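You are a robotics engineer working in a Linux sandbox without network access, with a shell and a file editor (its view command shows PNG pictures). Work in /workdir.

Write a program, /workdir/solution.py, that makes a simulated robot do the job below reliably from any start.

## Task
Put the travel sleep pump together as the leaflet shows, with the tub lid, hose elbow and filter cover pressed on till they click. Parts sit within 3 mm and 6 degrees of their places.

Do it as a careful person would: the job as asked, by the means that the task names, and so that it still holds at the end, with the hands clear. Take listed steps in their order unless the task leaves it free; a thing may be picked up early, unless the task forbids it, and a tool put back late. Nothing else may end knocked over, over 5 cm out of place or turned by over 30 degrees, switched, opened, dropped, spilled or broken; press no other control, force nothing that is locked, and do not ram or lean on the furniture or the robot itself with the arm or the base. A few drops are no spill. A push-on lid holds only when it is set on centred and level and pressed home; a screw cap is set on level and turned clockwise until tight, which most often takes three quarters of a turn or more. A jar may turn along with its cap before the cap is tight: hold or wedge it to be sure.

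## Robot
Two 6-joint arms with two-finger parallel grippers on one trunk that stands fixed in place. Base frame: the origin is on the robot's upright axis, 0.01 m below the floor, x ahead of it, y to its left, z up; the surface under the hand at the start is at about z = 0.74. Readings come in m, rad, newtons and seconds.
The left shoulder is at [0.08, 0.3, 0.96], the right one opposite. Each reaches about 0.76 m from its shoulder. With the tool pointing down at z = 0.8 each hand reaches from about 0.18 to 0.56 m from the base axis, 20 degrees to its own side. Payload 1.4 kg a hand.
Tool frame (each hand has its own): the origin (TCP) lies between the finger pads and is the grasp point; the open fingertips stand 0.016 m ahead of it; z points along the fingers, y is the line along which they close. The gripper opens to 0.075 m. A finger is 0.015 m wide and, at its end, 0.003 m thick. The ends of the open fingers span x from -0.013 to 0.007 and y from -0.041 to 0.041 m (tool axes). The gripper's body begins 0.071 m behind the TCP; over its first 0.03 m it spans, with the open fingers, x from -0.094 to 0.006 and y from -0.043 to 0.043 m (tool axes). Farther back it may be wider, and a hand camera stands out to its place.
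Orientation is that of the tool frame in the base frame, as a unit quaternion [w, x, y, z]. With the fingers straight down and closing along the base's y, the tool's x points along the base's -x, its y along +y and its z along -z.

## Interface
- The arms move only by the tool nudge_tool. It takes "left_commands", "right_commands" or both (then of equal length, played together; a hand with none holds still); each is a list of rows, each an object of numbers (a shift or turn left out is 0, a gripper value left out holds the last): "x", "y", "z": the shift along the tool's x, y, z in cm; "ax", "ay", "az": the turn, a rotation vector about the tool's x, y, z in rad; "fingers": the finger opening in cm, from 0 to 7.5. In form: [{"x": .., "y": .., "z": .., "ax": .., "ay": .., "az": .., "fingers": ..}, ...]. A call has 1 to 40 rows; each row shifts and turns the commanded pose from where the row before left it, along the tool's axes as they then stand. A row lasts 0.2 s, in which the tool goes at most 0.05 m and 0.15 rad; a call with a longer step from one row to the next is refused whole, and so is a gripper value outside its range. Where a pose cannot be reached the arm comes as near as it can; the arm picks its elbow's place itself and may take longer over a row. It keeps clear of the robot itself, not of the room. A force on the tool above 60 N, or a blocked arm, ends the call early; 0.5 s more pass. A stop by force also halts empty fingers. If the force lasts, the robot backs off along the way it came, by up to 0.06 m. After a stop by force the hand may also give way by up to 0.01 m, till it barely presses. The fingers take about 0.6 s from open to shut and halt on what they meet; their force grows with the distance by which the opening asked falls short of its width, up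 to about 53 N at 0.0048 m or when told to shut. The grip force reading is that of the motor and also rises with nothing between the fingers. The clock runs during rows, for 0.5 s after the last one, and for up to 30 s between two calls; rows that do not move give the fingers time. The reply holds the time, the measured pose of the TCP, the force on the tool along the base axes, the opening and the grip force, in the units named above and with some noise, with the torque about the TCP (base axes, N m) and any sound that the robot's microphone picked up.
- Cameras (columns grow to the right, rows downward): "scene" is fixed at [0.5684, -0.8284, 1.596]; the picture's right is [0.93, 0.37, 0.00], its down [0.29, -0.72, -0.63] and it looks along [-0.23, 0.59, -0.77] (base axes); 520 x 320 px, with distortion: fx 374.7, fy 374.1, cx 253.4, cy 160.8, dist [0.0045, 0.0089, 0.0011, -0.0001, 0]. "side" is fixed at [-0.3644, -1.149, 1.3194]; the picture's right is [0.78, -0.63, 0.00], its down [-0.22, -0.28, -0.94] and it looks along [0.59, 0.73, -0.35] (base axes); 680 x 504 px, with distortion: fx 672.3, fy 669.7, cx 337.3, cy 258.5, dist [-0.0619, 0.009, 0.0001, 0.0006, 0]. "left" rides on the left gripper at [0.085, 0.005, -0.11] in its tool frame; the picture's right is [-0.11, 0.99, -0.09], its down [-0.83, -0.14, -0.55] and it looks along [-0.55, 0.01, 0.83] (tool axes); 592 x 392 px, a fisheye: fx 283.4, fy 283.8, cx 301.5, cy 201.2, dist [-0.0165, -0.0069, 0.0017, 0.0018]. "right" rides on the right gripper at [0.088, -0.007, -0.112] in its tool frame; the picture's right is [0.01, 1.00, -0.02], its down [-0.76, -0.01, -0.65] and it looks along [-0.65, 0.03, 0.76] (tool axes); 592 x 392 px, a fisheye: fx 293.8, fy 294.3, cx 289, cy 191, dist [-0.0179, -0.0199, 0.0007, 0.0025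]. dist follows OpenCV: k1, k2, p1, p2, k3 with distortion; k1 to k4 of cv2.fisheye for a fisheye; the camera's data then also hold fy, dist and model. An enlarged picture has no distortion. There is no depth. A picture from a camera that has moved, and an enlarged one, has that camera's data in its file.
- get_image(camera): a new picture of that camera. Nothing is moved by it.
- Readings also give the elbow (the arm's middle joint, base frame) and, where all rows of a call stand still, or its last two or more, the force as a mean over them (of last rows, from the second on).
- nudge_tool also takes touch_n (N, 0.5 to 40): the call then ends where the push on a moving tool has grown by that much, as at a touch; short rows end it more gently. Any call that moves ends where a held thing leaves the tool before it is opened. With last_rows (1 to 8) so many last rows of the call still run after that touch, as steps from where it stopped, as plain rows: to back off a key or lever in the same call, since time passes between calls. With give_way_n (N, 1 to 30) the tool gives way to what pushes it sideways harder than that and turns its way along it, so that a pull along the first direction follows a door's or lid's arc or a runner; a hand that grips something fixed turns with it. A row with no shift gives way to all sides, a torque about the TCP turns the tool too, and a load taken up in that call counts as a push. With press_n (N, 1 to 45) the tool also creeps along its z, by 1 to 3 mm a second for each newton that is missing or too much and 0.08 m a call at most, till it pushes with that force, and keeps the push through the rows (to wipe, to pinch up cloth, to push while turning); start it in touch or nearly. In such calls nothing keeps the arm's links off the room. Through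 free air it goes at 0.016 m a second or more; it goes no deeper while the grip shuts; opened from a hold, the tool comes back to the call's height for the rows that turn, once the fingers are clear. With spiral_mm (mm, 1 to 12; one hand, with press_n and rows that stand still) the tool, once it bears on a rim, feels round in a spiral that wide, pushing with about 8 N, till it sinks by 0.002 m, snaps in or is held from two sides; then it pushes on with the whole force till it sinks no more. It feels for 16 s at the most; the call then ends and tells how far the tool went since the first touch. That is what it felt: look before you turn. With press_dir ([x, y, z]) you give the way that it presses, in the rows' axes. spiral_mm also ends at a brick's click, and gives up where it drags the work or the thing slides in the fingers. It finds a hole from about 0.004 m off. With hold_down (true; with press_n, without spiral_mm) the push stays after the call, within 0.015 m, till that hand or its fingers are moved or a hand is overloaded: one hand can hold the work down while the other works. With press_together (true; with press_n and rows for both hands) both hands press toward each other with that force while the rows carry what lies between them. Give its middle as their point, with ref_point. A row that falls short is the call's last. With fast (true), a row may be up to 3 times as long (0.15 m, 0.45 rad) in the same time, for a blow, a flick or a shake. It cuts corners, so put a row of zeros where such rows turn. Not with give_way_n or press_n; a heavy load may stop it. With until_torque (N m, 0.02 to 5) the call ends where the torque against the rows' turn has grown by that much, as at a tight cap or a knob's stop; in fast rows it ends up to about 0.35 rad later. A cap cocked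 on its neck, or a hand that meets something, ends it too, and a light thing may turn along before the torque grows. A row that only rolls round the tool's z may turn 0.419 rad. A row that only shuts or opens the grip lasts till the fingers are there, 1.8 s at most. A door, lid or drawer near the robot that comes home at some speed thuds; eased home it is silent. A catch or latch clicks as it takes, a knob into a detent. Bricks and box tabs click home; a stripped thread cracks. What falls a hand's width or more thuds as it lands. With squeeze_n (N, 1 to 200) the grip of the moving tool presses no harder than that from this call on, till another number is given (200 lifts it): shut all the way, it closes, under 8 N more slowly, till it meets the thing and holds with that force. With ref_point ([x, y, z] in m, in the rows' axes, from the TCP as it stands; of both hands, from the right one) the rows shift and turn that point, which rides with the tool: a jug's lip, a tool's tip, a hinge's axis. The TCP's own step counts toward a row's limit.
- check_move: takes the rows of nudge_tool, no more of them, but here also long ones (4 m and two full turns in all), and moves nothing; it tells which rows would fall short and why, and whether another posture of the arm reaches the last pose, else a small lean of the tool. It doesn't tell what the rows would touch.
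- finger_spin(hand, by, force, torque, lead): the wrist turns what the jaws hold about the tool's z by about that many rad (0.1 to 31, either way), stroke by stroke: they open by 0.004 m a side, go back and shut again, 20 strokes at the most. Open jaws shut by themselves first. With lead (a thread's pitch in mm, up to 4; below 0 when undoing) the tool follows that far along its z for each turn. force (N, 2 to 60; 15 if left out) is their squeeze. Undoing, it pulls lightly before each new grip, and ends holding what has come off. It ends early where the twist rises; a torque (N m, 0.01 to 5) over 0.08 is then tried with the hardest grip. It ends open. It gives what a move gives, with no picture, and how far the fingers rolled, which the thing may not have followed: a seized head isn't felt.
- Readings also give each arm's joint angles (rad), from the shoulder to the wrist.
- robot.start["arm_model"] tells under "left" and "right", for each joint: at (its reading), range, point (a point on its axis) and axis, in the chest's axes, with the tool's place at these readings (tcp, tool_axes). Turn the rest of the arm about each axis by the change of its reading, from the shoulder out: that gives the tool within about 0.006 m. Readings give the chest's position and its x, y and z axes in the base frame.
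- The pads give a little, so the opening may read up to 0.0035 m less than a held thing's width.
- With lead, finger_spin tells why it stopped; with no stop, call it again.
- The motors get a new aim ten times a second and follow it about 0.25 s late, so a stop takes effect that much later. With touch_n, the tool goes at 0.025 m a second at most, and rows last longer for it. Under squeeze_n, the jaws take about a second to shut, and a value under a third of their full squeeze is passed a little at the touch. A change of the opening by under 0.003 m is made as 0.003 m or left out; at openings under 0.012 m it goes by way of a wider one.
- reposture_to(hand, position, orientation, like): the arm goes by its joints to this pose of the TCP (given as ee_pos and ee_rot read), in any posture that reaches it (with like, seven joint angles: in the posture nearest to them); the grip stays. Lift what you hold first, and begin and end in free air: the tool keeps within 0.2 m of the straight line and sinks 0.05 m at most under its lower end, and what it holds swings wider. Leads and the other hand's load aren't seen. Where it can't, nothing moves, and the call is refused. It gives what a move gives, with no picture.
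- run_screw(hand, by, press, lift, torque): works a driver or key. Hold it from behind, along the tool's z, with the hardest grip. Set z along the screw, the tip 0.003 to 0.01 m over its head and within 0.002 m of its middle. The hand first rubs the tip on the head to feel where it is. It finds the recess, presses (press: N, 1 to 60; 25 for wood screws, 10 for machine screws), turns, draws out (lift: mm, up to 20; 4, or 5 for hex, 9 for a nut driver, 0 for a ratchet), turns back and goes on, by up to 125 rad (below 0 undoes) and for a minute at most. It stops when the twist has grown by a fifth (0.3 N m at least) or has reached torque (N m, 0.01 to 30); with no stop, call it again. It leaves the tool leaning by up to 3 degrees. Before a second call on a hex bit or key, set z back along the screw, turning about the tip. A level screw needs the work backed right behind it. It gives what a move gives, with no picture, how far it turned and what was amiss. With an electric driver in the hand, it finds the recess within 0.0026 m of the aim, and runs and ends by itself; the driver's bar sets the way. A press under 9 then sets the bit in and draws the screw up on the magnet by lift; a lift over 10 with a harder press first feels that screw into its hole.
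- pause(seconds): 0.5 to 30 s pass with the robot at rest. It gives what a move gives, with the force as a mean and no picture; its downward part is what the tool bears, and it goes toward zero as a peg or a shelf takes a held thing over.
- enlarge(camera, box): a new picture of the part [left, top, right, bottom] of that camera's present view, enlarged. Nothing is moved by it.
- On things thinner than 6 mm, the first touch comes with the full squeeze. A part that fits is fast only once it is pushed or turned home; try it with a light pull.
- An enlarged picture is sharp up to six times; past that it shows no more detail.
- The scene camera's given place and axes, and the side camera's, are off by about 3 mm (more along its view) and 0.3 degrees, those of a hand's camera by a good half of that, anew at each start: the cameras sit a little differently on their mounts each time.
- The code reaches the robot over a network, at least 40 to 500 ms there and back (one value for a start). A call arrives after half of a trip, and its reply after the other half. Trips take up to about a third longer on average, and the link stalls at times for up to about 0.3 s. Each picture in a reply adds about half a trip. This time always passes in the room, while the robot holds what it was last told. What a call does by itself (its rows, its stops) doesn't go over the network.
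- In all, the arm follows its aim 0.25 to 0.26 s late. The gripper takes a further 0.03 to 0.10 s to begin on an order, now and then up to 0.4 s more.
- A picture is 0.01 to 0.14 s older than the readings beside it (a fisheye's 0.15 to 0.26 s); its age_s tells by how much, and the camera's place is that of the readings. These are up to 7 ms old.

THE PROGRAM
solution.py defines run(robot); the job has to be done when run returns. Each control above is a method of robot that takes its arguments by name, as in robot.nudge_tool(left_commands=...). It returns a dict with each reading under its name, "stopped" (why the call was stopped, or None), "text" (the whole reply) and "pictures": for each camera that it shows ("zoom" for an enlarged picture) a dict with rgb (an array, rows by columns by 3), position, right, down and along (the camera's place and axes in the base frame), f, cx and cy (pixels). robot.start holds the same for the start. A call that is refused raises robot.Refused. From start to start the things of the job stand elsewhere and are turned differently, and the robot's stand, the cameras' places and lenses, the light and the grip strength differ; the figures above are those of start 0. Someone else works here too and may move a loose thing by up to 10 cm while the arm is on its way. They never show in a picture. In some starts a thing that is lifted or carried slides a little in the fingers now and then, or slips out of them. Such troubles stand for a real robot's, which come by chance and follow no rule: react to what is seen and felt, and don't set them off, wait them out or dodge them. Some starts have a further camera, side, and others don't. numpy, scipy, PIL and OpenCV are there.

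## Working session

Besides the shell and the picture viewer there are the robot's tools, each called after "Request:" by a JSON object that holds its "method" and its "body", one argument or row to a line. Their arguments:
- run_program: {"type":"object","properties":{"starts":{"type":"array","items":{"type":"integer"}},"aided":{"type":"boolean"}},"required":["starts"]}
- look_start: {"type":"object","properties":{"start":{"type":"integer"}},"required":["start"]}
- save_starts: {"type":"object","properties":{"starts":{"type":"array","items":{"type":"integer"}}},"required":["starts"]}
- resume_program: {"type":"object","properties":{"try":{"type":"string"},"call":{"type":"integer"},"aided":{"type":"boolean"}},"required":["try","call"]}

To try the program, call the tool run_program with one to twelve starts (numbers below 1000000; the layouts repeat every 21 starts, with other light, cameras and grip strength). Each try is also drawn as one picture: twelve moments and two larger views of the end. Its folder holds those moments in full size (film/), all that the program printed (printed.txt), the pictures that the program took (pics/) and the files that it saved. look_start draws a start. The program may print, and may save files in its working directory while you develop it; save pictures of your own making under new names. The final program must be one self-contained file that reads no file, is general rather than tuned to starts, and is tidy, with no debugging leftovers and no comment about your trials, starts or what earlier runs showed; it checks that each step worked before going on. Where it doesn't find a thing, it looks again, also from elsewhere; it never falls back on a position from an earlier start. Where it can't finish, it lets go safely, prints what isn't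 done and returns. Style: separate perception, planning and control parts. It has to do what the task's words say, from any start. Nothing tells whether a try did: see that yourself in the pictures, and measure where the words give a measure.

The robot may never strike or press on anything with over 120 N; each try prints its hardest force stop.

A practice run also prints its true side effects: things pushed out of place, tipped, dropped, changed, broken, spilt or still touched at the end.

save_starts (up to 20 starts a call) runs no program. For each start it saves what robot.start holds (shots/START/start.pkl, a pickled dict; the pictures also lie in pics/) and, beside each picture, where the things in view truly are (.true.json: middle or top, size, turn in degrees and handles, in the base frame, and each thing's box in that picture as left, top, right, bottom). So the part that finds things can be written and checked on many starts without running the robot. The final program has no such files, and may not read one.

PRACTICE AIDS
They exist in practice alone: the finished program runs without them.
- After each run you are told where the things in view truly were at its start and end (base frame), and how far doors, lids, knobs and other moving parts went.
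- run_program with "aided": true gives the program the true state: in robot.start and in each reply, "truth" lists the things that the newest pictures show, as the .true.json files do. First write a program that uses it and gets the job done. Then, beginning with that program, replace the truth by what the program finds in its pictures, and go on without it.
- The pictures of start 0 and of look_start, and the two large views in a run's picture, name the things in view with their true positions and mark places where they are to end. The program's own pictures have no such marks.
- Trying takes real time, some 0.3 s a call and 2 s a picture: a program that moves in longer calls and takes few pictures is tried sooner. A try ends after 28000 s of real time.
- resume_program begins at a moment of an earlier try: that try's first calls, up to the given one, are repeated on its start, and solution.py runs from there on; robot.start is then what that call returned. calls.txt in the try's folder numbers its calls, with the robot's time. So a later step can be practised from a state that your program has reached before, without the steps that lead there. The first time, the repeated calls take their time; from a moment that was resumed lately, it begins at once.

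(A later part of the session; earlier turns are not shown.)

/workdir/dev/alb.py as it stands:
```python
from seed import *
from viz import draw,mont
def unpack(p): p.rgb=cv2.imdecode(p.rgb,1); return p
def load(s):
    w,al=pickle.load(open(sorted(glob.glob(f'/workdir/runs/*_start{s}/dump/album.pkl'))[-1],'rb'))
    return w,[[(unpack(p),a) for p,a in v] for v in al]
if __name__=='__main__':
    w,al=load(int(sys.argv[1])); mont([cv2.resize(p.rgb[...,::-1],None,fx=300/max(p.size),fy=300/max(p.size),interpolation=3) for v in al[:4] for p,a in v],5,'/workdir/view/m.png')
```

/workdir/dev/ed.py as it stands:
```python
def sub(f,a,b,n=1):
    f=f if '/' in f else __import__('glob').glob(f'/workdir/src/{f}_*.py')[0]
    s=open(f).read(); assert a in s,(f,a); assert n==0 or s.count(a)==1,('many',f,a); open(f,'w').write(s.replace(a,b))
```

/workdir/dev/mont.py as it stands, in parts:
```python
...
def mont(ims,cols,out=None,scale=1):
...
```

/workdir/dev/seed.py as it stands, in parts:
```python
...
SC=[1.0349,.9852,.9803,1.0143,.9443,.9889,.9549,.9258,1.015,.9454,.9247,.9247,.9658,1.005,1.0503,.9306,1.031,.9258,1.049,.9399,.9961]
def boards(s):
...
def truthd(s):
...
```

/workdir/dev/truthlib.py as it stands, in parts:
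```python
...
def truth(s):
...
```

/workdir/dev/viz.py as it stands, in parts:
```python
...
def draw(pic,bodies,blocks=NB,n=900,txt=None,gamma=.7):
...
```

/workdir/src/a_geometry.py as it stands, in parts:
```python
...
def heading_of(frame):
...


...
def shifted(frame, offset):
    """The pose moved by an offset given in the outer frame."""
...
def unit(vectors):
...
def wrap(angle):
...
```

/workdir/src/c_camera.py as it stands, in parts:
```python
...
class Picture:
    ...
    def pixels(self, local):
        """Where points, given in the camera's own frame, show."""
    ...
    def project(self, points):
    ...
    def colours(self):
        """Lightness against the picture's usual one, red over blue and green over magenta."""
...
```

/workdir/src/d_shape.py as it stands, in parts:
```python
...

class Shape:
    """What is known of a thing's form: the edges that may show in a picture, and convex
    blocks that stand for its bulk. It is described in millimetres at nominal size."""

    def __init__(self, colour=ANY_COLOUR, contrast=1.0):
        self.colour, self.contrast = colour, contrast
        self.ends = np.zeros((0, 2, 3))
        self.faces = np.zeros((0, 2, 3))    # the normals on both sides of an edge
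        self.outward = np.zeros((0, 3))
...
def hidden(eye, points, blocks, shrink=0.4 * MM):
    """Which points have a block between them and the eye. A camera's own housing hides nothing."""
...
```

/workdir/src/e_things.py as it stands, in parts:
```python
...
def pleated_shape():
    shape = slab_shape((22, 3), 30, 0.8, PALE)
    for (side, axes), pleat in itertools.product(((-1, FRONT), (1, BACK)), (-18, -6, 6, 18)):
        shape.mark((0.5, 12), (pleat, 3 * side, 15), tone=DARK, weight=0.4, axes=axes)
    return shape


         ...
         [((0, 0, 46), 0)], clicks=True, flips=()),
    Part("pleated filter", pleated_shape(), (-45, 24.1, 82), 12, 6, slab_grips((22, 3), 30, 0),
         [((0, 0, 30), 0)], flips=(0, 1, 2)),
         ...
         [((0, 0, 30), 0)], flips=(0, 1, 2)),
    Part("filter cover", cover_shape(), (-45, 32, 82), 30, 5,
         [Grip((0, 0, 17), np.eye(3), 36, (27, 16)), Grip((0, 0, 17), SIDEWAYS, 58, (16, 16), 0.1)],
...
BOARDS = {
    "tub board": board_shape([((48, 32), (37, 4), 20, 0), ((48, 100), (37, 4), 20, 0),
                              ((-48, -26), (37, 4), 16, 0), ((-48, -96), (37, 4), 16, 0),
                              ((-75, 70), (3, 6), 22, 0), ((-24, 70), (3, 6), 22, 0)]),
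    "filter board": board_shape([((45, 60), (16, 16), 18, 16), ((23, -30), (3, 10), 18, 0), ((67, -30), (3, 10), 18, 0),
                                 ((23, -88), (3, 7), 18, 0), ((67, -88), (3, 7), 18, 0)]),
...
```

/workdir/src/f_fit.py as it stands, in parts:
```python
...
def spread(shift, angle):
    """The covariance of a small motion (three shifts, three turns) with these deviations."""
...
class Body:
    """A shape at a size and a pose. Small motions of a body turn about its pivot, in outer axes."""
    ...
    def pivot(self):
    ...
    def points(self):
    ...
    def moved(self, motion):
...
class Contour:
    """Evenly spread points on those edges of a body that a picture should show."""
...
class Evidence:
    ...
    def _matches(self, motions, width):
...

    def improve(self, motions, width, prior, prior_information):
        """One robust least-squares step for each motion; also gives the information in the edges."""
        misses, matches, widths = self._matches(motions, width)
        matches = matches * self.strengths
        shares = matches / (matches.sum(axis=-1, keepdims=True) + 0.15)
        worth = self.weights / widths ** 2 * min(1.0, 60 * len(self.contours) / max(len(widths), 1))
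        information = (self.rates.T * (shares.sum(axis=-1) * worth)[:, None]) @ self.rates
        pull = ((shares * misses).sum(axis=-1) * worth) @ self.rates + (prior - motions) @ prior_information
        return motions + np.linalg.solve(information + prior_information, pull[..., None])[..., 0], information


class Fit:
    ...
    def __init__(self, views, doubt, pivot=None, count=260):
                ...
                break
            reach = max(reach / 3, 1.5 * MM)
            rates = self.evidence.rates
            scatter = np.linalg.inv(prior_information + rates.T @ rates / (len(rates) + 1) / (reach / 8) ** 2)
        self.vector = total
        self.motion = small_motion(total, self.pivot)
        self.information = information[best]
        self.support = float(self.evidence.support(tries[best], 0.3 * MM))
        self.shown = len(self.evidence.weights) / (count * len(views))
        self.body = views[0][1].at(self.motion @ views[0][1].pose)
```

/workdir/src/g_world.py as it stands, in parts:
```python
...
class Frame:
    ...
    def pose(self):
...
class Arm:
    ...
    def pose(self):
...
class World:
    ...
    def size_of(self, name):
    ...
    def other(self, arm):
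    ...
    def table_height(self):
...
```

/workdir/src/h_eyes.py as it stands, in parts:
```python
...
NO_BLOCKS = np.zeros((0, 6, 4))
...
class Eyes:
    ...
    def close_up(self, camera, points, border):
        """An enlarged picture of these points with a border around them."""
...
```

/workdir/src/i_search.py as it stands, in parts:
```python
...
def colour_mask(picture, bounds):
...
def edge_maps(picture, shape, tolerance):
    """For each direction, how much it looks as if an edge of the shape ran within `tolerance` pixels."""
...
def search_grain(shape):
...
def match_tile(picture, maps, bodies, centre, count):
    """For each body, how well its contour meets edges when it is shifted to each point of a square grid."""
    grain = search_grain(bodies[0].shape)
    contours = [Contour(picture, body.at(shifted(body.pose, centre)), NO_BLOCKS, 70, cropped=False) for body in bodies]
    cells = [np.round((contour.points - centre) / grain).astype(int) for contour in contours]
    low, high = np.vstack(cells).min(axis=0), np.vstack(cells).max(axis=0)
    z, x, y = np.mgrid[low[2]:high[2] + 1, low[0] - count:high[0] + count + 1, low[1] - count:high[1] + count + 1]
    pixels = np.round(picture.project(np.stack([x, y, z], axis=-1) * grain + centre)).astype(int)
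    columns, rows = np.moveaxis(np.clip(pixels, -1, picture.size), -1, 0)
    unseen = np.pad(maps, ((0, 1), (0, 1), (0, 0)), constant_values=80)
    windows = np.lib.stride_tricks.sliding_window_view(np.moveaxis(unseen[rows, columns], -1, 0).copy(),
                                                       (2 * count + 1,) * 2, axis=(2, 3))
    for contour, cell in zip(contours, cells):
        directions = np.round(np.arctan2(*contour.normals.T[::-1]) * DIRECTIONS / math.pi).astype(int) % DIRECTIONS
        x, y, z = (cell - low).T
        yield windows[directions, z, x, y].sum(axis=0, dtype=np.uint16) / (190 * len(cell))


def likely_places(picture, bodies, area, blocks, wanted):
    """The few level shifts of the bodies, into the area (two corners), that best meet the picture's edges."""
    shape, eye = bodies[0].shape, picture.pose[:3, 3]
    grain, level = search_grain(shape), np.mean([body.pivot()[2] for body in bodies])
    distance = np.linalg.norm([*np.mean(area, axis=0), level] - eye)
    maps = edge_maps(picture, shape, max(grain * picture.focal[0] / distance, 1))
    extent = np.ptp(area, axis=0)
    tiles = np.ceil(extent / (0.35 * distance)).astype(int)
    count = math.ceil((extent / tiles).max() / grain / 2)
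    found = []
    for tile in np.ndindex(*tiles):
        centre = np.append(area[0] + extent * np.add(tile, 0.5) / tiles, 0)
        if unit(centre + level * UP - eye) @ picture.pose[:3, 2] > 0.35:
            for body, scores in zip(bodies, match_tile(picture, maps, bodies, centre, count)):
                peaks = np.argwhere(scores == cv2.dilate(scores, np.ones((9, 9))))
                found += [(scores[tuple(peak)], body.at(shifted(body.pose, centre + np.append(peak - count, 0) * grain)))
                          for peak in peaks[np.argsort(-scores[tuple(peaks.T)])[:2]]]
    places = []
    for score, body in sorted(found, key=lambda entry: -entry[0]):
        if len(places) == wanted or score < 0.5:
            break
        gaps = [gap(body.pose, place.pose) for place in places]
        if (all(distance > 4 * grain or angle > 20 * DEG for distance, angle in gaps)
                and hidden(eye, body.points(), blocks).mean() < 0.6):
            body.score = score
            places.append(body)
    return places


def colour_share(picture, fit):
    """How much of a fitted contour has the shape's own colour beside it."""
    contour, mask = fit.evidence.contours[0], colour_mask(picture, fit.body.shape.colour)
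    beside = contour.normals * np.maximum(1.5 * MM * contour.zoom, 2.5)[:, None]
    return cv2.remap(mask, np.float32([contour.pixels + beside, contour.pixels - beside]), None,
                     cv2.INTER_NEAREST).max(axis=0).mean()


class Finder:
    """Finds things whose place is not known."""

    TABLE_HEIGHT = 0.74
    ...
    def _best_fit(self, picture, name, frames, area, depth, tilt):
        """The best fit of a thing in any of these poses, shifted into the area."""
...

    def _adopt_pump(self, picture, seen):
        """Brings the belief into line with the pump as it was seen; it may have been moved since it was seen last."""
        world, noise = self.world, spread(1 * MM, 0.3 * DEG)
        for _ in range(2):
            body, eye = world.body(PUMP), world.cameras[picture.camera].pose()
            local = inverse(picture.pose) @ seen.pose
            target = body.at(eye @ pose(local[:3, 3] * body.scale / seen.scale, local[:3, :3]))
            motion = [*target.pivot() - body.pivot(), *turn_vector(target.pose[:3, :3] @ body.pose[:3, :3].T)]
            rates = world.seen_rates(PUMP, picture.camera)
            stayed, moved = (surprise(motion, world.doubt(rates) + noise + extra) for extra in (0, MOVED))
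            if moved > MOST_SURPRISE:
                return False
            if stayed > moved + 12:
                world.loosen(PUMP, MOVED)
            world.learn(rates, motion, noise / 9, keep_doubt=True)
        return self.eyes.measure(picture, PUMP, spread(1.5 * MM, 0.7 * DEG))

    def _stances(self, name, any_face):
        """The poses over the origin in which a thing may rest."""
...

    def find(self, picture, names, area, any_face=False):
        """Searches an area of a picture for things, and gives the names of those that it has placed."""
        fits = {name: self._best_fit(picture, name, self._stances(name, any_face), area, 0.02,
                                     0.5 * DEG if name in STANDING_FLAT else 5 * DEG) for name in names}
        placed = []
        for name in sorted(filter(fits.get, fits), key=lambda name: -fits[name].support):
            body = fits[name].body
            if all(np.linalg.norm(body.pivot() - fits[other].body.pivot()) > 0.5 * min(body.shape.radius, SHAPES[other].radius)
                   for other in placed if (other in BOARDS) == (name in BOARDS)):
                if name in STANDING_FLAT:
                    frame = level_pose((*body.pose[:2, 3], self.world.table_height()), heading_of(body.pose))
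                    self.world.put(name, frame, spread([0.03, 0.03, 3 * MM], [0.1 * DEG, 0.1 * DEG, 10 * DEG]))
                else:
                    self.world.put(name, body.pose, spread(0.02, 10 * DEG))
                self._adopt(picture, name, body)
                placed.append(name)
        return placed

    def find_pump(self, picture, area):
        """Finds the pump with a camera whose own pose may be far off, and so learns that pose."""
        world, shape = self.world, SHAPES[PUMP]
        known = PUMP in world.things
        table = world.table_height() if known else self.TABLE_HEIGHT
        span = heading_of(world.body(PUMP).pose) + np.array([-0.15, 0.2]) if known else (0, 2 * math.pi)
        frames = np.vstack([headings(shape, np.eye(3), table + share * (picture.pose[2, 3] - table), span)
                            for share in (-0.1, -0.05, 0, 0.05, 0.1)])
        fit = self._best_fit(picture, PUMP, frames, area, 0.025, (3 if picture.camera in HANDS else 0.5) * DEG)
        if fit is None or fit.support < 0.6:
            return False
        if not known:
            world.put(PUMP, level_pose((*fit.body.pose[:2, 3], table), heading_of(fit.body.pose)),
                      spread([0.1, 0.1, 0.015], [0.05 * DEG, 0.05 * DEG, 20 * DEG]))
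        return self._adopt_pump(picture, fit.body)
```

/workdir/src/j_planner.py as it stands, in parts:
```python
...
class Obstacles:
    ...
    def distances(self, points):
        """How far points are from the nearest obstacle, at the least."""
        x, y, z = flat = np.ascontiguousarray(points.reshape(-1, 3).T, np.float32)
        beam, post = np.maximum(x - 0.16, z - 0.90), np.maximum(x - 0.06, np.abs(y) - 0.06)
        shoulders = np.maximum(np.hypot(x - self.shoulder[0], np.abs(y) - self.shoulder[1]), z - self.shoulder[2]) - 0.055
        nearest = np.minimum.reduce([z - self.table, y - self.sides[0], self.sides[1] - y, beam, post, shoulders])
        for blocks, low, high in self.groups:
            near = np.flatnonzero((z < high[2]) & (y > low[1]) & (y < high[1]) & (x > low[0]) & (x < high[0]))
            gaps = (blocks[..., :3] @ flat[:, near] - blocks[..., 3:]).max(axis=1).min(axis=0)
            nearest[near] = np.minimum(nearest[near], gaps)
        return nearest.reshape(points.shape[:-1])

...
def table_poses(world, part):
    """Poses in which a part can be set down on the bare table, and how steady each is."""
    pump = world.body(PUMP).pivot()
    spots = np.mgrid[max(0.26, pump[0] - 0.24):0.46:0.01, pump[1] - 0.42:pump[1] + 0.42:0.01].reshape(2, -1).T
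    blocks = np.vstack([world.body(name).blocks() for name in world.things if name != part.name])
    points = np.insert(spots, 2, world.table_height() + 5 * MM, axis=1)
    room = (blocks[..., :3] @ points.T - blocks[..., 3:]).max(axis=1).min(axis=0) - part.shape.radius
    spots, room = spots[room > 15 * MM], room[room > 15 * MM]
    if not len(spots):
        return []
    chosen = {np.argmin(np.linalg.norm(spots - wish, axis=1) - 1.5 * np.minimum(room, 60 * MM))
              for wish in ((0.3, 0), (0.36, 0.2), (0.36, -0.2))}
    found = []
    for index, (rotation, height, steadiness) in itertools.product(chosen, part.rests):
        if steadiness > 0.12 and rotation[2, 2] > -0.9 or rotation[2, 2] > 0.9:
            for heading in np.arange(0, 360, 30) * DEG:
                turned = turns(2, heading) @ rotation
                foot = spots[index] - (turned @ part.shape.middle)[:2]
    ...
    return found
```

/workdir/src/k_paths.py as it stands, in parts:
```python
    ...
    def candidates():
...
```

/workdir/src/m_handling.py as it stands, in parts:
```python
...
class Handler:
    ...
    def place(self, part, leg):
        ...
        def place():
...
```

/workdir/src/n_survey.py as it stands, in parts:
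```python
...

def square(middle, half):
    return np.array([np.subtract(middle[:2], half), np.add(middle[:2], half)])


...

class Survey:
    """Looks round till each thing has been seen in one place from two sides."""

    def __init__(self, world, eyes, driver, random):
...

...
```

View /workdir/view/m.png

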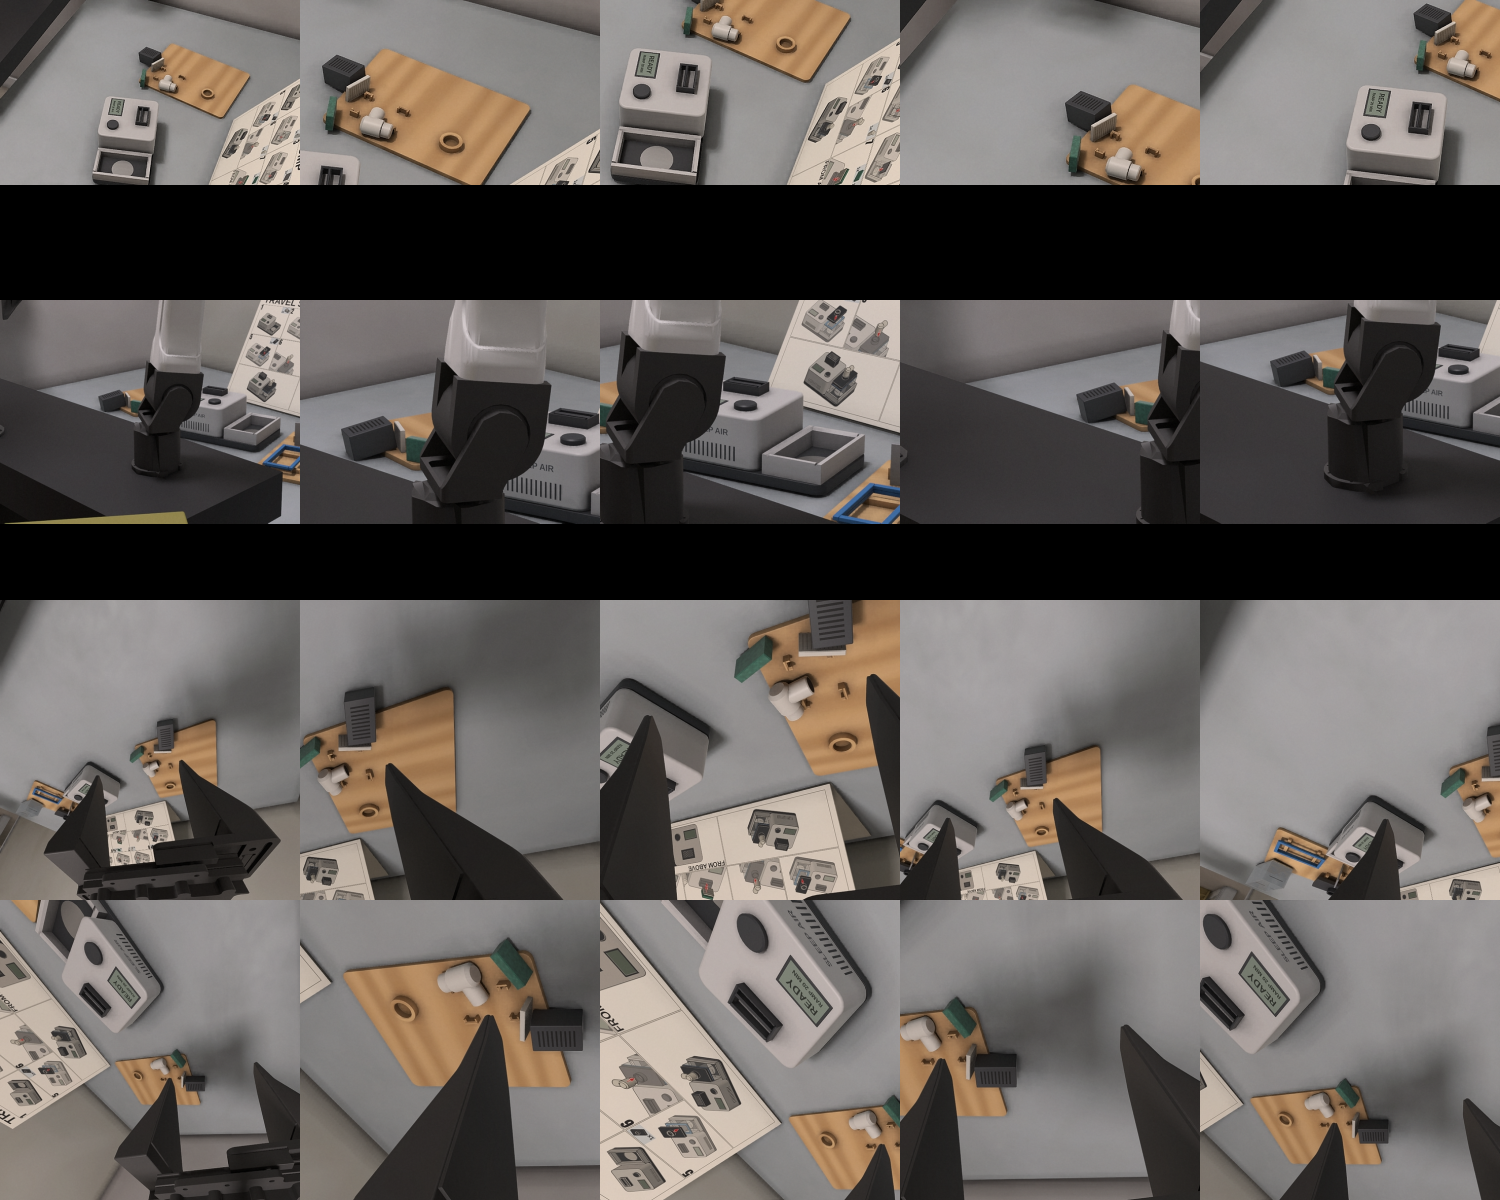

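```bash
cd /workdir && export OPENBLAS_NUM_THREADS=1 && python - <<'E'
s=open('src/i_search.py').read()
a=s.index('def likely_places'); b=s.index('    def _adopt_pump')
s=s[:a]+'''def likely_places(picture, bodies, area, blocks, wanted):
    """The few level shifts of the bodies, into the area (two corners), that best meet the edges: (score, body)."""
    shape, eye = bodies[0].shape, picture.pose[:3, 3]
    grain, level = search_grain(shape), np.mean([body.pivot()[2] for body in bodies])
    distance = np.linalg.norm([*np.mean(area, axis=0), level] - eye)
    maps = edge_maps(picture, shape, max(grain * picture.focal[0] / distance, 1))
    extent = np.ptp(area, axis=0)
    tiles = np.ceil(extent / (0.35 * distance)).astype(int)
    count = math.ceil((extent / tiles).max() / grain / 2)
    found = []
    for tile in np.ndindex(*tiles):
        centre = np.append(area[0] + extent * np.add(tile, 0.5) / tiles, 0)
        if unit(centre + level * UP - eye) @ picture.pose[:3, 2] > 0.35:
            for body, scores in zip(bodies, match_tile(picture, maps, bodies, centre, count)):
                peaks = np.argwhere(scores == cv2.dilate(scores, np.ones((9, 9))))
                found += [(scores[tuple(peak)], body.at(shifted(body.pose, centre + np.append(peak - count, 0) * grain)))
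                          for peak in peaks[np.argsort(-scores[tuple(peaks.T)])[:2]]]
    places = []
    for score, body in sorted(found, key=lambda entry: -entry[0]):
        if len(places) == wanted or score < 0.5:
            break
        if not any(alike(body, other) for _, other in places) and hidden(eye, body.points(), blocks).mean() < 0.6:
            places.append((score, body))
    return places


def alike(first, second):
    distance, angle = gap(first.pose, second.pose)
    return distance < 4 * search_grain(first.shape) and angle < 20 * DEG


def doubt_of_place(picture, body, tilt):
    """How far a body that was matched in one picture may be from the truth."""
    grain, sight = search_grain(body.shape), np.pad(body.pivot() - picture.pose[:3, 3], (0, 3))
    return spread(grain, [tilt, tilt, 1.5 * grain / body.shape.radius]) + np.outer(sight, sight) * 0.025 ** 2


def colour_share(picture, fit):
    """How much of a fitted contour has the shape's own colour beside it."""
    contour, mask = fit.evidence.contours[0], colour_mask(picture, fit.body.shape.colour)
    beside = contour.normals * np.maximum(1.5 * MM * contour.zoom, 2.5)[:, None]
    return cv2.remap(mask, np.float32([contour.pixels + beside, contour.pixels - beside]), None,
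                     cv2.INTER_NEAREST).max(axis=0).mean()


def square(middle, half):
    return np.array([np.subtract(middle[:2], half), np.add(middle[:2], half)])


def level_points(area, height):
    """A grid over an area at one height."""
    return np.array([(x, y, height) for x, y in itertools.product(*np.linspace(*area, 7).T)])


class View:
    """Pictures of a piece of the table from one place: one of the whole and one of each quarter."""

    def __init__(self, eyes, camera, area):
        half = np.ptp(area, axis=0) / 4
        areas = [area] + [square(area.mean(axis=0) + half * corner, half) for corner in itertools.product((1, -1), (1, -1))]
        height = eyes.world.table_height() + 25 * MM
        self.shots = [(eyes.close_up(camera, level_points(piece, height), 30 * MM), piece) for piece in areas]

    def shots_for(self, shape):
        return self.shots[:1] if shape.radius > 0.1 else self.shots[1:]

    def picture_of(self, body):
        return min(self.shots_for(body.shape), key=lambda shot: np.linalg.norm(shot[1].mean(axis=0) - body.pivot()[:2]))[0]


class Claim:
    """A guess at where a thing is, refined by one picture after another. Each that should show it has a vote."""

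    CAMERA_DOUBT = spread(2.5 * MM, 0.4 * DEG)

    def __init__(self, body, doubt, pictures, blocks):
        self.body, self.votes = body, []
        self.dbg=[]
        for picture in pictures:
            screens = np.vstack([blocks, picture.screens])
            if len(Contour(picture, self.body, screens, 50).points) < 18:
                continue
            both = doubt + self.CAMERA_DOUBT
            fit = Fit([(picture, self.body, screens)], both, count=160)
            self.votes.append(fit.shown and (fit.support - 0.52) * fit.shown ** 0.5 - 0.3 * max(0.7 - colour_share(picture, fit), 0))
            self.dbg.append((picture,fit))
            if self.votes[-1] > 0:
                share = doubt @ np.linalg.inv(both)
                doubt = doubt - share @ (both - np.linalg.inv(fit.information + np.linalg.inv(both))) @ share.T
                self.body = self.body.moved(share @ fit.vector)
            elif sum(self.votes) < 0:
                break


class Finder:
    """Finds things whose place is not known."""

    TABLE_HEIGHT = 0.74

    def __init__(self, world, eyes):
        self.world, self.eyes = world, eyes

'''+s[b:]
a=s.index('    def find(self'); b=s.index('    def find_pump')
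s=s[:a]+'''    def claims(self, name, views, any_face):
        blocks = np.vstack([self.world.body(other).blocks() for other in self.world.things if other != name])
        bodies = [Body(SHAPES[name], self.world.size_of(name), frame) for frame in self._stances(name, any_face)]
        places = [(score, body, picture, view) for view in views for picture, area in view.shots_for(SHAPES[name])
                  for score, body in likely_places(picture, bodies, area, np.vstack([blocks, picture.screens]), 4)]
        for score, body, picture, view in sorted(places, key=lambda place: -place[0])[:20]:
            doubt = doubt_of_place(picture, body, (0.5 if name in STANDING_FLAT else 5) * DEG)
            claim = Claim(body, doubt, [picture] + [other.picture_of(body) for other in views if other is not view], blocks)
            claim.score = score
            yield claim

'''+s[b:]
s=s.replace('''        fit = self._best_fit(picture, PUMP, frames, area, 0.025, (3 if picture.camera in HANDS else 0.5) * DEG)
        if fit is None or fit.support < 0.6:
            return False
''','''        blocks, tilt = self.eyes.blocks(PUMP), (3 if picture.camera in HANDS else 0.5) * DEG
        fits = [Fit([(picture, body, blocks)], doubt_of_place(picture, body, tilt))
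                for _, body in likely_places(picture, [Body(shape, world.scale, frame) for frame in frames], area, blocks, 5)]
        fit = max((fit for fit in fits if fit.shown > 0.3 and fit.support > 0.6),
                  key=lambda fit: fit.support + 0.1 * fit.shown, default=None)
        if fit is None:
            return False
''')
open('src/i_search.py','w').write(s)
s=open('src/n_survey.py').read(); a=s.index('def square'); b=s.index('class Survey'); open('src/n_survey.py','w').write(s[:a]+s[b:])
E
cat > dev/id1.py <<'E'
from alb import *
def views_of(al,nh=2):
    V=[];c={}
    for v in al:
        cam=v[0][0].camera; c[cam]=c.get(cam,0)+1
        if cam=='side' or cam in HANDS and c[cam]>nh: continue
        x=View.__new__(View); x.shots=v; V.append(x)
    return V
def true_pose(w,s,n):
    T=truthd(s); off=np.array([0,0,w.body(PUMP).pivot()[2]-T[PUMP]['centre'][2]])
    if n in BOARDS:
        for t in boards(s):
            if (t['size'][2]/SC[s%21]>.02)==(n=='tub board'): return dict(t,centre=t['centre']+off)
        return None
    return dict(T[n],centre=T[n]['centre']+off)
def is_true(b,t,n):
    if t is None: return None
    d=np.linalg.norm(b.pivot()-t['centre']); tilt=math.acos(np.clip(b.pose[2,2],-1,1))/DEG; k=1 if n in BOARDS else 2
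    dy=wrap(k*(heading_of(b.pose)-t['yaw']*DEG))/k/DEG*(t['tilt']<45)
    return d<.014 and abs(tilt-t['tilt'])<6 and abs(dy)<6
def feats(p,f):
    e=f.evidence; c=Contour(p,f.body,np.vstack([p.screens,BL]),200)
    if len(c.points)<5: return 0,0,0,0
    pl,st=c.peaks(p,1.5*MM); wd=np.maximum(.3*MM,1.5*np.hypot(.12*MM,.5/c.zoom))[:,None]; m=(st*np.exp(-.5*(pl/wd)**2)).max(1)
    A=(c.normals.T*(c.weights*(m-.5)))@c.normals/c.weights.sum()
    return f.support,f.shown,colour_share(p,f),2*np.linalg.eigvalsh(A)[0]
if __name__=='__main__':
  for s in map(int,sys.argv[1:]):
    w,al=load(s); V=views_of(al); F=Finder(w,None); t0=time.time()
    for n in [*BOARDS]+sorted((p.name for p in PARTS),key=lambda n:-SHAPES[n].radius):
        BL=np.vstack([w.body(o).blocks() for o in w.things])
        C=list(F.claims(n,V,False)); t=true_pose(w,s,n); tr=[c for c in C if is_true(c.body,t,n)]; fa=[c for c in C if c not in tr and (t is None or n in BOARDS or np.linalg.norm(c.body.pivot()-t['centre'])>.02)]
        def show(L):
            if not L: return '-'
            c=max(L,key=lambda c:sum(c.votes)); return '%.2f '%sum(c.votes)+' '.join('%s%.0f/%.0f/%.0f/%.0f'%(p.camera[0],*(100*np.array(feats(p,f)))) for p,f in c.dbg)
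        print(s,n[-8:],'#%s'%(C.index(tr[0]) if tr else '-'),show(tr),'| F',show(fa))
        if tr or t is None: w.put(n,max(tr or C,key=lambda c:sum(c.votes)).body.pose,spread(.003,.03))
    print('%.0fs'%(time.time()-t0),flush=True)
E
python dev/id1.py 22 > /tmp/a.txt & python dev/id1.py 30 >/tmp/b.txt; wait; cat /tmp/a.txt /tmp/b.txt
```

```text
22 ub board #4 0.24 s57/100/66/-4 l67/62/61/11 r64/100/69/11 r52/98/68/-1 | F 0.11 l57/86/89/-6 s54/100/86/-15 l49/93/89/-11 s63/38/95/-6
22 er board #- - | F 0.83 l75/92/84/13 s74/98/90/7 l72/91/81/20 s86/34/100/18
22 ater tub #0 0.85 r79/83/99/17 l71/79/98/17 s79/84/100/17 r73/76/98/20 | F 0.06 s67/71/88/14 s71/61/87/17 r49/69/64/-12 r44/58/37/-14
22 tub seal #0 1.24 r89/84/99/17 l81/86/99/15 s83/84/100/17 r87/94/100/26 | F -0.00 r59/74/48/-4
22 tub lid #0 0.57 s75/65/100/21 r79/66/95/22 r71/75/98/18 | F 0.01 r56/55/90/-6 r49/51/86/-1
22 er cover #0 0.94 s79/100/99/19 l85/100/100/18 l85/100/100/23 | F -0.08 r41/55/80/-9
22 baffle #9 0.80 r81/100/97/17 s80/100/85/4 r75/100/92/2 | F 0.56 s87/98/96/0 s81/80/73/-0 l91/16/100/-1 r20/44/100/-56
22 se elbow #0 0.85 l87/72/90/32 s84/73/80/30 l83/78/84/33 | F -0.03 r48/69/81/-10
22 e filter #0 0.93 l85/100/73/17 s80/100/96/10 l84/100/91/23 | F -0.09 l64/100/53/7 s41/100/52/-10
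22 d filter #- - | F 0.34 s78/33/98/6 s89/26/100/9
41s
30 ub board #- - | F 0.47 l63/91/74/5 s75/48/74/15 l59/100/76/5 s73/41/71/14
30 er board #0 1.06 r73/92/89/11 s74/72/98/14 l79/42/63/17 s79/97/90/21 r77/98/90/17 | F 0.57 s67/98/85/13 s72/65/97/10 r62/90/85/-1 r68/98/87/12
30 ater tub #0 0.66 r70/80/100/16 s77/80/99/19 r81/88/100/12 | F 0.09 r69/47/60/5
30 tub seal #0 1.04 s92/82/100/31 l91/60/98/21 l93/83/100/30 | F -0.14 l46/83/42/-12
30 tub lid #0 0.46 l85/68/100/30 l77/59/100/18 | F 0.00 
30 er cover #0 1.19 r98/81/95/32 s93/100/99/35 r89/100/100/21 | F -0.12 r37/65/76/-29Traceback (most recent call last):
  File "/workdir/dev/id1.py", line 36, in <module>
    print(s,n[-8:],'#%s'%(C.index(tr[0]) if tr else '-'),show(tr),'| F',show(fa))
                                                                        ~~~~^^^^
  File "/workdir/dev/id1.py", line 35, in show
    c=max(L,key=lambda c:sum(c.votes)); return '%.2f '%sum(c.votes)+' '.join('%s%.0f/%.0f/%.0f/%.0f'%(p.camera[0],*(100*np.array(feats(p,f)))) for p,f in c.dbg)
                                                                    ~~~~~~~~^^^^^^^^^^^^^^^^^^^^^^^^^^^^^^^^^^^^^^^^^^^^^^^^^^^^^^^^^^^^^^^^^^^^^^^^^^^^^^^^^^^^
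  File "/workdir/dev/id1.py", line 35, in <genexpr>
    c=max(L,key=lambda c:sum(c.votes)); return '%.2f '%sum(c.votes)+' '.join('%s%.0f/%.0f/%.0f/%.0f'%(p.camera[0],*(100*np.array(feats(p,f)))) for p,f in c.dbg)
                                                                                                                                 ~~~~~^^^^^
  File "/workdir/dev/id1.py", line 26, in feats
    return f.support,f.shown,colour_share(p,f),2*np.linalg.eigvalsh(A)[0]
                             ~~~~~~~~~~~~^^^^^
  File "/workdir/src/i_search.py", line 95, in colour_share
    return cv2.remap(mask, np.float32([contour.pixels + beside, contour.pixels - beside]), None,
           ~~~~~~~~~^^^^^^^^^^^^^^^^^^^^^^^^^^^^^^^^^^^^^^^^^^^^^^^^^^^^^^^^^^^^^^^^^^^^^^^^^^^^
                     cv2.INTER_NEAREST).max(axis=0).mean()
                     ^^^^^^^^^^^^^^^^^^
cv2.error: OpenCV(4.12.0) /io/opencv/modules/imgproc/src/imgwarp.cpp:1703: error: (-215:Assertion failed) !_map1.empty() in function 'remap'
```

```bash
cd /workdir && export OPENBLAS_NUM_THREADS=1 && sed -i 's/    if len(c.points)<5: return/    if len(c.points)<5 or not f.shown: return/' dev/id1.py && cat > dev/id2.py <<'E'
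from id1 import *
def crop(p,b,bl,txt):
    im=draw(p,[b],np.vstack([bl,p.screens]),250); px=p.project(b.points()); c=px.mean(0); h=max(np.ptp(px,axis=0).max()*.7,30); k=150/h
    M=np.array([[k,0,150-k*c[0]],[0,k,150-k*c[1]]]); im=cv2.warpAffine(np.ascontiguousarray(p.rgb[...,::-1]),M,(300,300),flags=cv2.INTER_CUBIC)
    for q in Contour(p,b,np.vstack([bl,p.screens]),160).pixels@M[:,:2].T+M[:,2]: cv2.circle(im,(int(q[0]*16),int(q[1]*16)),10,(0,0,255),-1,cv2.LINE_AA,4)
    cv2.putText(im,txt,(5,18),0,.55,(0,255,255),2); return im
if __name__=='__main__':
  s=22; w,al=load(s); V=views_of(al); F=Finder(w,None); ims=[]
  for n in ['tub board','filter board','filter cover','baffle','pleated filter']:
    BL=np.vstack([w.body(o).blocks() for o in w.things]); C=sorted(F.claims(n,V,False),key=lambda c:-sum(c.votes))
    if n=='tub board': ims+=[crop(p,f.body,BL,'%s %.2f'%(p.camera,f.support)) for p,f in C[0].dbg]
    if n=='baffle': ims+=[crop(p,f.body,BL,'%s %.2f'%(p.camera,f.support)) for p,f in [c for c in C if not is_true(c.body,true_pose(w,s,n),n)][0].dbg[:2]]
    if n=='pleated filter':
        b=Body(SHAPES[n],w.scale,candidates(n,true_pose(w,s,n),w.scale)[0]); c=Claim(b,spread(.003,.05),[v.picture_of(b) for v in V],BL); print(c.votes)
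        ims+=[crop(p,f.body,BL,'%s %.2f %.2f'%(p.camera,f.support,colour_share(p,f))) for p,f in c.dbg+C[0].dbg]; print([round(c.score,2) for c in C])
    w.put(n,C[0].body.pose,spread(.003,.03))
  mont(ims,6,'view/m.png')
E
python dev/id2.py
```

```text
[np.float64(0.19801005904706187), np.float64(0.20805313118577284), np.float64(0.13004219295250247)]
[np.float64(0.87), np.float64(0.86), np.float64(0.88), np.float64(0.89), np.float64(0.87), np.float64(0.9), np.float64(0.87), np.float64(0.89), np.float64(0.85), np.float64(0.95), np.float64(0.87), np.float64(0.99), np.float64(0.87), np.float64(0.9), np.float64(0.9), np.float64(0.85), np.float64(0.88), np.float64(0.95), np.float64(0.87), np.float64(0.99)]
```

View /workdir/view/m.png

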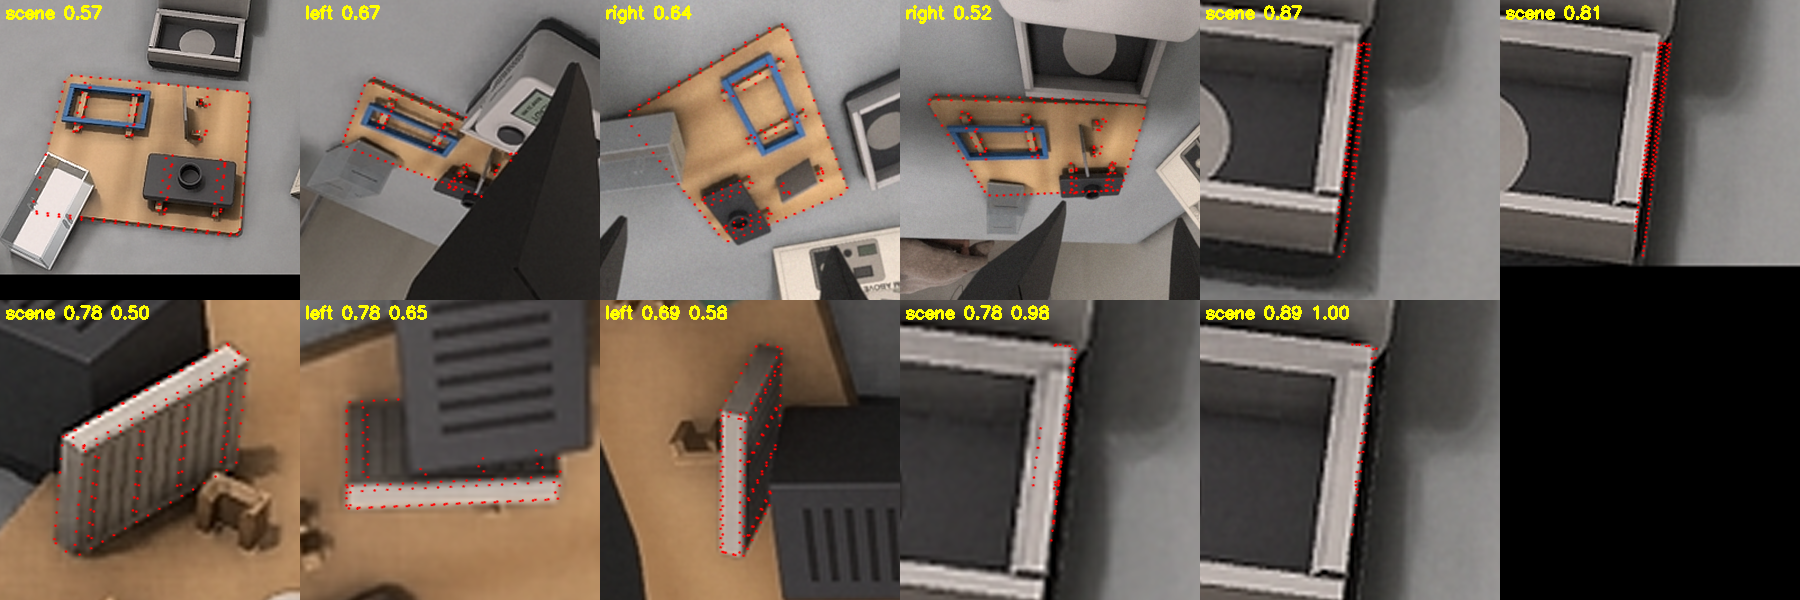

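```bash
cd /workdir && export OPENBLAS_NUM_THREADS=1 && cat > /tmp/e1.py <<'E'
import sys; sys.path.insert(0,'/workdir/dev')
from ed import sub
sub('f','''    def improve(self''','''    def all_round(self, motion, width):
        """Above 0 where most of the contour lies on edges in each direction, and not only along one."""
        normals = np.vstack([contour.normals for contour in self.contours])
        gains = self.weights * (self._matches(motion, width)[1].max(axis=-1) - 0.5) / max(self.weights.sum(), 1e-9)
        return 2 * np.linalg.eigvalsh((normals.T * gains) @ normals)[0]

    def improve(self''')
sub('f','''        self.shown = len''','''        self.all_round = self.evidence.all_round(tries[best], 0.3 * MM)
        self.shown = len''')
sub('i','''        yield windows[directions, z, x, y].sum(axis=0, dtype=np.uint16) / (190 * len(cell))
''','''        slimness = max(0.3 - np.linalg.eigvalsh(contour.normals.T @ contour.normals)[0] / len(cell), 0)
        yield windows[directions, z, x, y].sum(axis=0, dtype=np.uint16) / (190 * len(cell)) - slimness
''')
sub('i','''            self.votes.append(fit.shown and (fit.support - 0.52) * fit.shown ** 0.5 - 0.3 * max(0.7 - colour_share(picture, fit), 0))
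''','''            self.votes.append(fit.shown and min(fit.support - 0.5, 2 * fit.all_round) * math.sqrt(fit.shown)
                              - 0.5 * max(0.65 - colour_share(picture, fit), 0))
''')
sub('i','''    def picture_of(self, body):
        return min(self.shots_for(body.shape), key=lambda shot: np.linalg.norm(shot[1].mean(axis=0) - body.pivot()[:2]))[0]
''','''    def pictures_of(self, body):
        return [picture for picture, (low, high) in self.shots_for(body.shape)
                if np.all((low - 0.01 < body.pivot()[:2]) & (body.pivot()[:2] < high + 0.01))][:1]
''')
sub('i','''            claim = Claim(body, doubt, [picture] + [other.picture_of(body) for other in views if other is not view], blocks)
''','''            others = [each for other in views if other is not view for each in other.pictures_of(body)]
            claim = Claim(body, doubt, [picture, *others], blocks)
''')
sub('i','''        if not any(alike(body, other) for _, other in places) and hidden(eye, body.points(), blocks).mean() < 0.6:
''','''        if (not any(alike(body, other) for _, other in places) and hidden(eye, body.points(), blocks).mean() < 0.6
                and np.mean(block_distances(blocks, body.points()) < 0) < 0.2):
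''')
sub('d','''class Shape:''','''def block_distances(blocks, points):
    """How far points are from the nearest block, at the least; below 0 inside one."""
    return (blocks[..., :3] @ points.T - blocks[..., 3:]).max(axis=1).min(axis=0, initial=np.inf)


class Shape:''')
sub('j','''            gaps = (blocks[..., :3] @ flat[:, near] - blocks[..., 3:]).max(axis=1).min(axis=0)
            nearest[near] = np.minimum(nearest[near], gaps)
''','''            nearest[near] = np.minimum(nearest[near], block_distances(blocks, flat[:, near].T))
''')
sub('j','''(blocks[..., :3] @ points.T - blocks[..., 3:]).max(axis=1).min(axis=0) - part''','''block_distances(blocks, points) - part''')
sub('d','''GREY =''','''PAPER = (-0.8, -0.25, -0.12), (9, 0.36, 0.12)
GREY =''')
sub('e','30, 0.8, PALE)','30, 0.8, PAPER)')
sub('/workdir/dev/id1.py',"[*BOARDS]+sorted((p.name for p in PARTS),key=lambda n:-SHAPES[n].radius)","[LEAFLET,'water tub','tub seal','tub lid','filter cover','coarse filter','hose elbow','filter board','tub board','baffle','pleated filter']")
sub('/workdir/dev/id1.py',"    if n in BOARDS:\n","    if n==LEAFLET: return None\n    if n in BOARDS:\n")
sub('/workdir/dev/id1.py',"""' '.join('%s%.0f/%.0f/%.0f/%.0f'%(p.camera[0],*(100*np.array(feats(p,f)))) for p,f in c.dbg)""","""','.join('%s%.0f'%(p.camera[0],100*v) for (p,f),v in zip(c.dbg,c.votes))""")
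sub('/workdir/dev/id1.py',"""        print(s,n[-8:],""","""        bt,bf=(max((sum(c.votes) for c in L),default=0) for L in(tr,fa))
        if (bf<.45 if t is None else bt<.45 or bf>.25): print(s,n[:8],""")
E
python /tmp/e1.py; python dev/id1.py 22 21 25 26 > /tmp/a.txt 2>&1 & python dev/id1.py 30 32 36 38 >/tmp/b.txt 2>&1; wait; cat /tmp/a.txt /tmp/b.txt
```

```text
Traceback (most recent call last):
  File "/workdir/dev/id1.py", line 33, in <module>
    C=list(F.claims(n,V,False)); t=true_pose(w,s,n); tr=[c for c in C if is_true(c.body,t,n)]; fa=[c for c in C if c not in tr and (t is None or n in BOARDS or np.linalg.norm(c.body.pivot()-t['centre'])>.02)]
  File "/workdir/src/i_search.py", line 194, in claims
    for score, body in likely_places(picture, bodies, area, np.vstack([blocks, picture.screens]), 4)]
                       ~~~~~~~~~~~~~^^^^^^^^^^^^^^^^^^^^^^^^^^^^^^^^^^^^^^^^^^^^^^^^^^^^^^^^^^^^^^^^
  File "/workdir/src/i_search.py", line 68, in likely_places
    for body, scores in zip(bodies, match_tile(picture, maps, bodies, centre, count)):
                        ~~~^^^^^^^^^^^^^^^^^^^^^^^^^^^^^^^^^^^^^^^^^^^^^^^^^^^^^^^^^^
  File "/workdir/src/i_search.py", line 39, in match_tile
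    contours = [Contour(picture, body.at(shifted(body.pose, centre)), NO_BLOCKS, 70, cropped=False) for body in bodies]
                ~~~~~~~^^^^^^^^^^^^^^^^^^^^^^^^^^^^^^^^^^^^^^^^^^^^^^^^^^^^^^^^^^^^^^^^^^^^^^^^^^^^
  File "/workdir/src/f_fit.py", line 54, in __init__
    stations = (np.arange(count) + 0.5) * totals[-1] / count
                                          ~~~~~~^^^^
IndexError: index -1 is out of bounds for axis 0 with size 0
30 leaflet #- - | F 0.26 r26
30 coarse f #- - | F -0.04 s-4
30 filter b #0 0.83 s29,r25,r29 | F 0.56 r12,s21,r23
36s
32 filter b #0 0.65 l28,s22,l15 | F 0.51 s23,r15,r13
32 tub boar #4 0.52 s21,r11,r20 | F 0.30 s10,r11,r9
32 baffle #0 0.42 r28,s2,r12 | F -0.00 s-0
32 pleated  #- - | F -0.01 r-1
36s
36 leaflet #- - | F 0.31 l31
36 filter b #0 0.89 l27,s30,l32 | F 0.73 s17,l27,l29
38s
38 leaflet #- - | F 0.33 l33
38 tub boar #3 0.52 r16,s21,r16 | F 0.40 r12,s12,r16
38s
```

```bash
cd /workdir && export OPENBLAS_NUM_THREADS=1 && cat > /tmp/e1.py <<'E'
import sys; sys.path.insert(0,'/workdir/dev')
from ed import sub
sub('f','''        edges = np.flatnonzero(weights)
''','''        edges = np.flatnonzero(weights if weights.any() else weights + 1)
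''')
E
python /tmp/e1.py; cat > dev/id3.py <<'E'
from id2 import *
import i_search
ims=[]
for arg in sys.argv[1:]:
    s,k=arg.split(':'); s=int(s); n=next(p.name for p in PARTS if k in p.name)
    w,al=load(s); V=views_of(al); F=Finder(w,None); BL=w.body(PUMP).blocks(); t=true_pose(w,s,n)
    cs=[]
    for fr in candidates(n,t,w.scale):
        b=Body(SHAPES[n],w.scale,fr); cs.append(Claim(b,spread(.003,.08),[p for v in V[::-1] for p in v.pictures_of(b)],BL))
    b=max(cs,key=lambda c:sum(c.votes)).body
    for v in V:
      for p in v.pictures_of(b):
        f=Fit([(p,b,np.vstack([BL,p.screens]))],spread(.003,.03)); area=square(b.pivot(),.02)
        pl=likely_places(p,[Body(SHAPES[n],w.scale,fr) for fr in F._stances(n,False)],area,NO_BLOCKS,1)
        ims.append(crop(p,f.body,BL,'%s %.2f %.2f c%.2f p%.2f'%(p.camera[0],f.support,f.all_round,f.shown and colour_share(p,f),pl[0][0] if pl else 0)))
        x,y=np.clip(p.project(f.body.pivot()),0,p.size-1).astype(int); print(p.colours()[y,x],end=' ')
mont(ims,6,'view/m.png')
E
python dev/id3.py 30:coarse 32:pleated
```

```text
[-0.37  -0.365  0.212] [-0.127 -0.225  0.178] [-0.306 -0.324  0.241] [-0.853  0.47   0.103] [-0.118  0.445  0.086] [-0.529  0.54   0.083] 
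```

View /workdir/view/m.png

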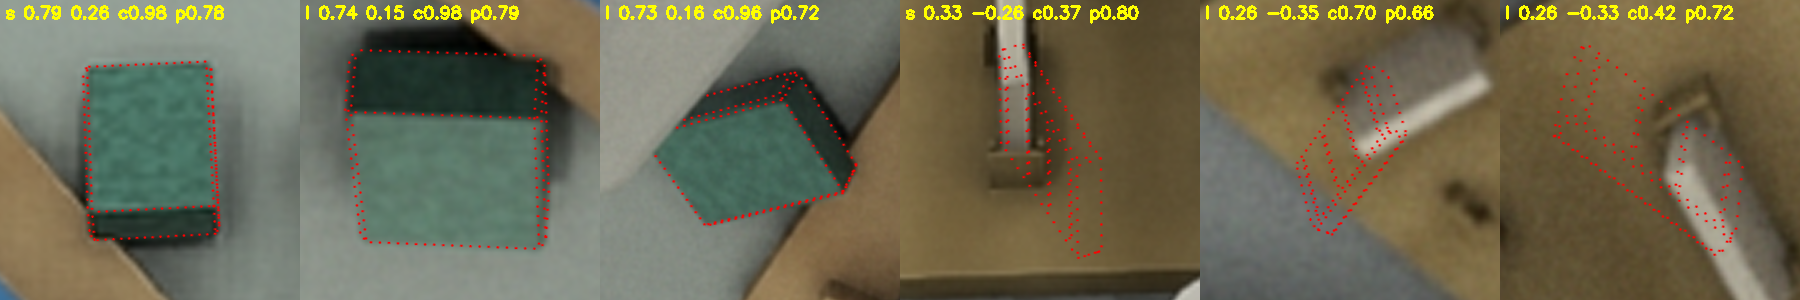

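```bash
cd /workdir && export OPENBLAS_NUM_THREADS=1 && python - <<'E'
import json,glob,numpy as np
def tr(s):
    d={}
    for f in glob.glob(f'/workdir/shots/{s}/pics/*.true.json'):
        for t in json.load(open(f))['things']: d[t['name']]=t
    return d
for s in range(19):
    a,b=tr(s),tr(s+21)
    for n in a:
        if n in b and n!='parts board' and (np.linalg.norm(np.subtract(a[n]['centre'],b[n]['centre']))>.004 or abs(a[n]['tilt']-b[n]['tilt'])>3): print(s,n,a[n]['centre'],b[n]['centre'],a[n]['tilt'],b[n]['tilt'])
print(tr(11)['pleated filter'])
E
```

```text
8 hose elbow [0.592, 0.157, 0.753] [0.592, 0.161, 0.753] 90 90
9 coarse filter [0.618, 0.2, 0.726] [0.61, 0.204, 0.73] 90 99
10 hose elbow [0.62, -0.243, 0.737] [0.612, -0.243, 0.739] 90 90
11 pleated filter [0.423, 0.218, 0.746] [0.41, 0.234, 0.746] 0 0
{'name': 'pleated filter', 'centre': [0.423, 0.218, 0.746], 'size': [0.041, 0.006, 0.028], 'yaw': -58.0, 'tilt': 0, 'foot_top_z': [0.732, 0.76], 'box': [360, 109, 389, 137]}
```

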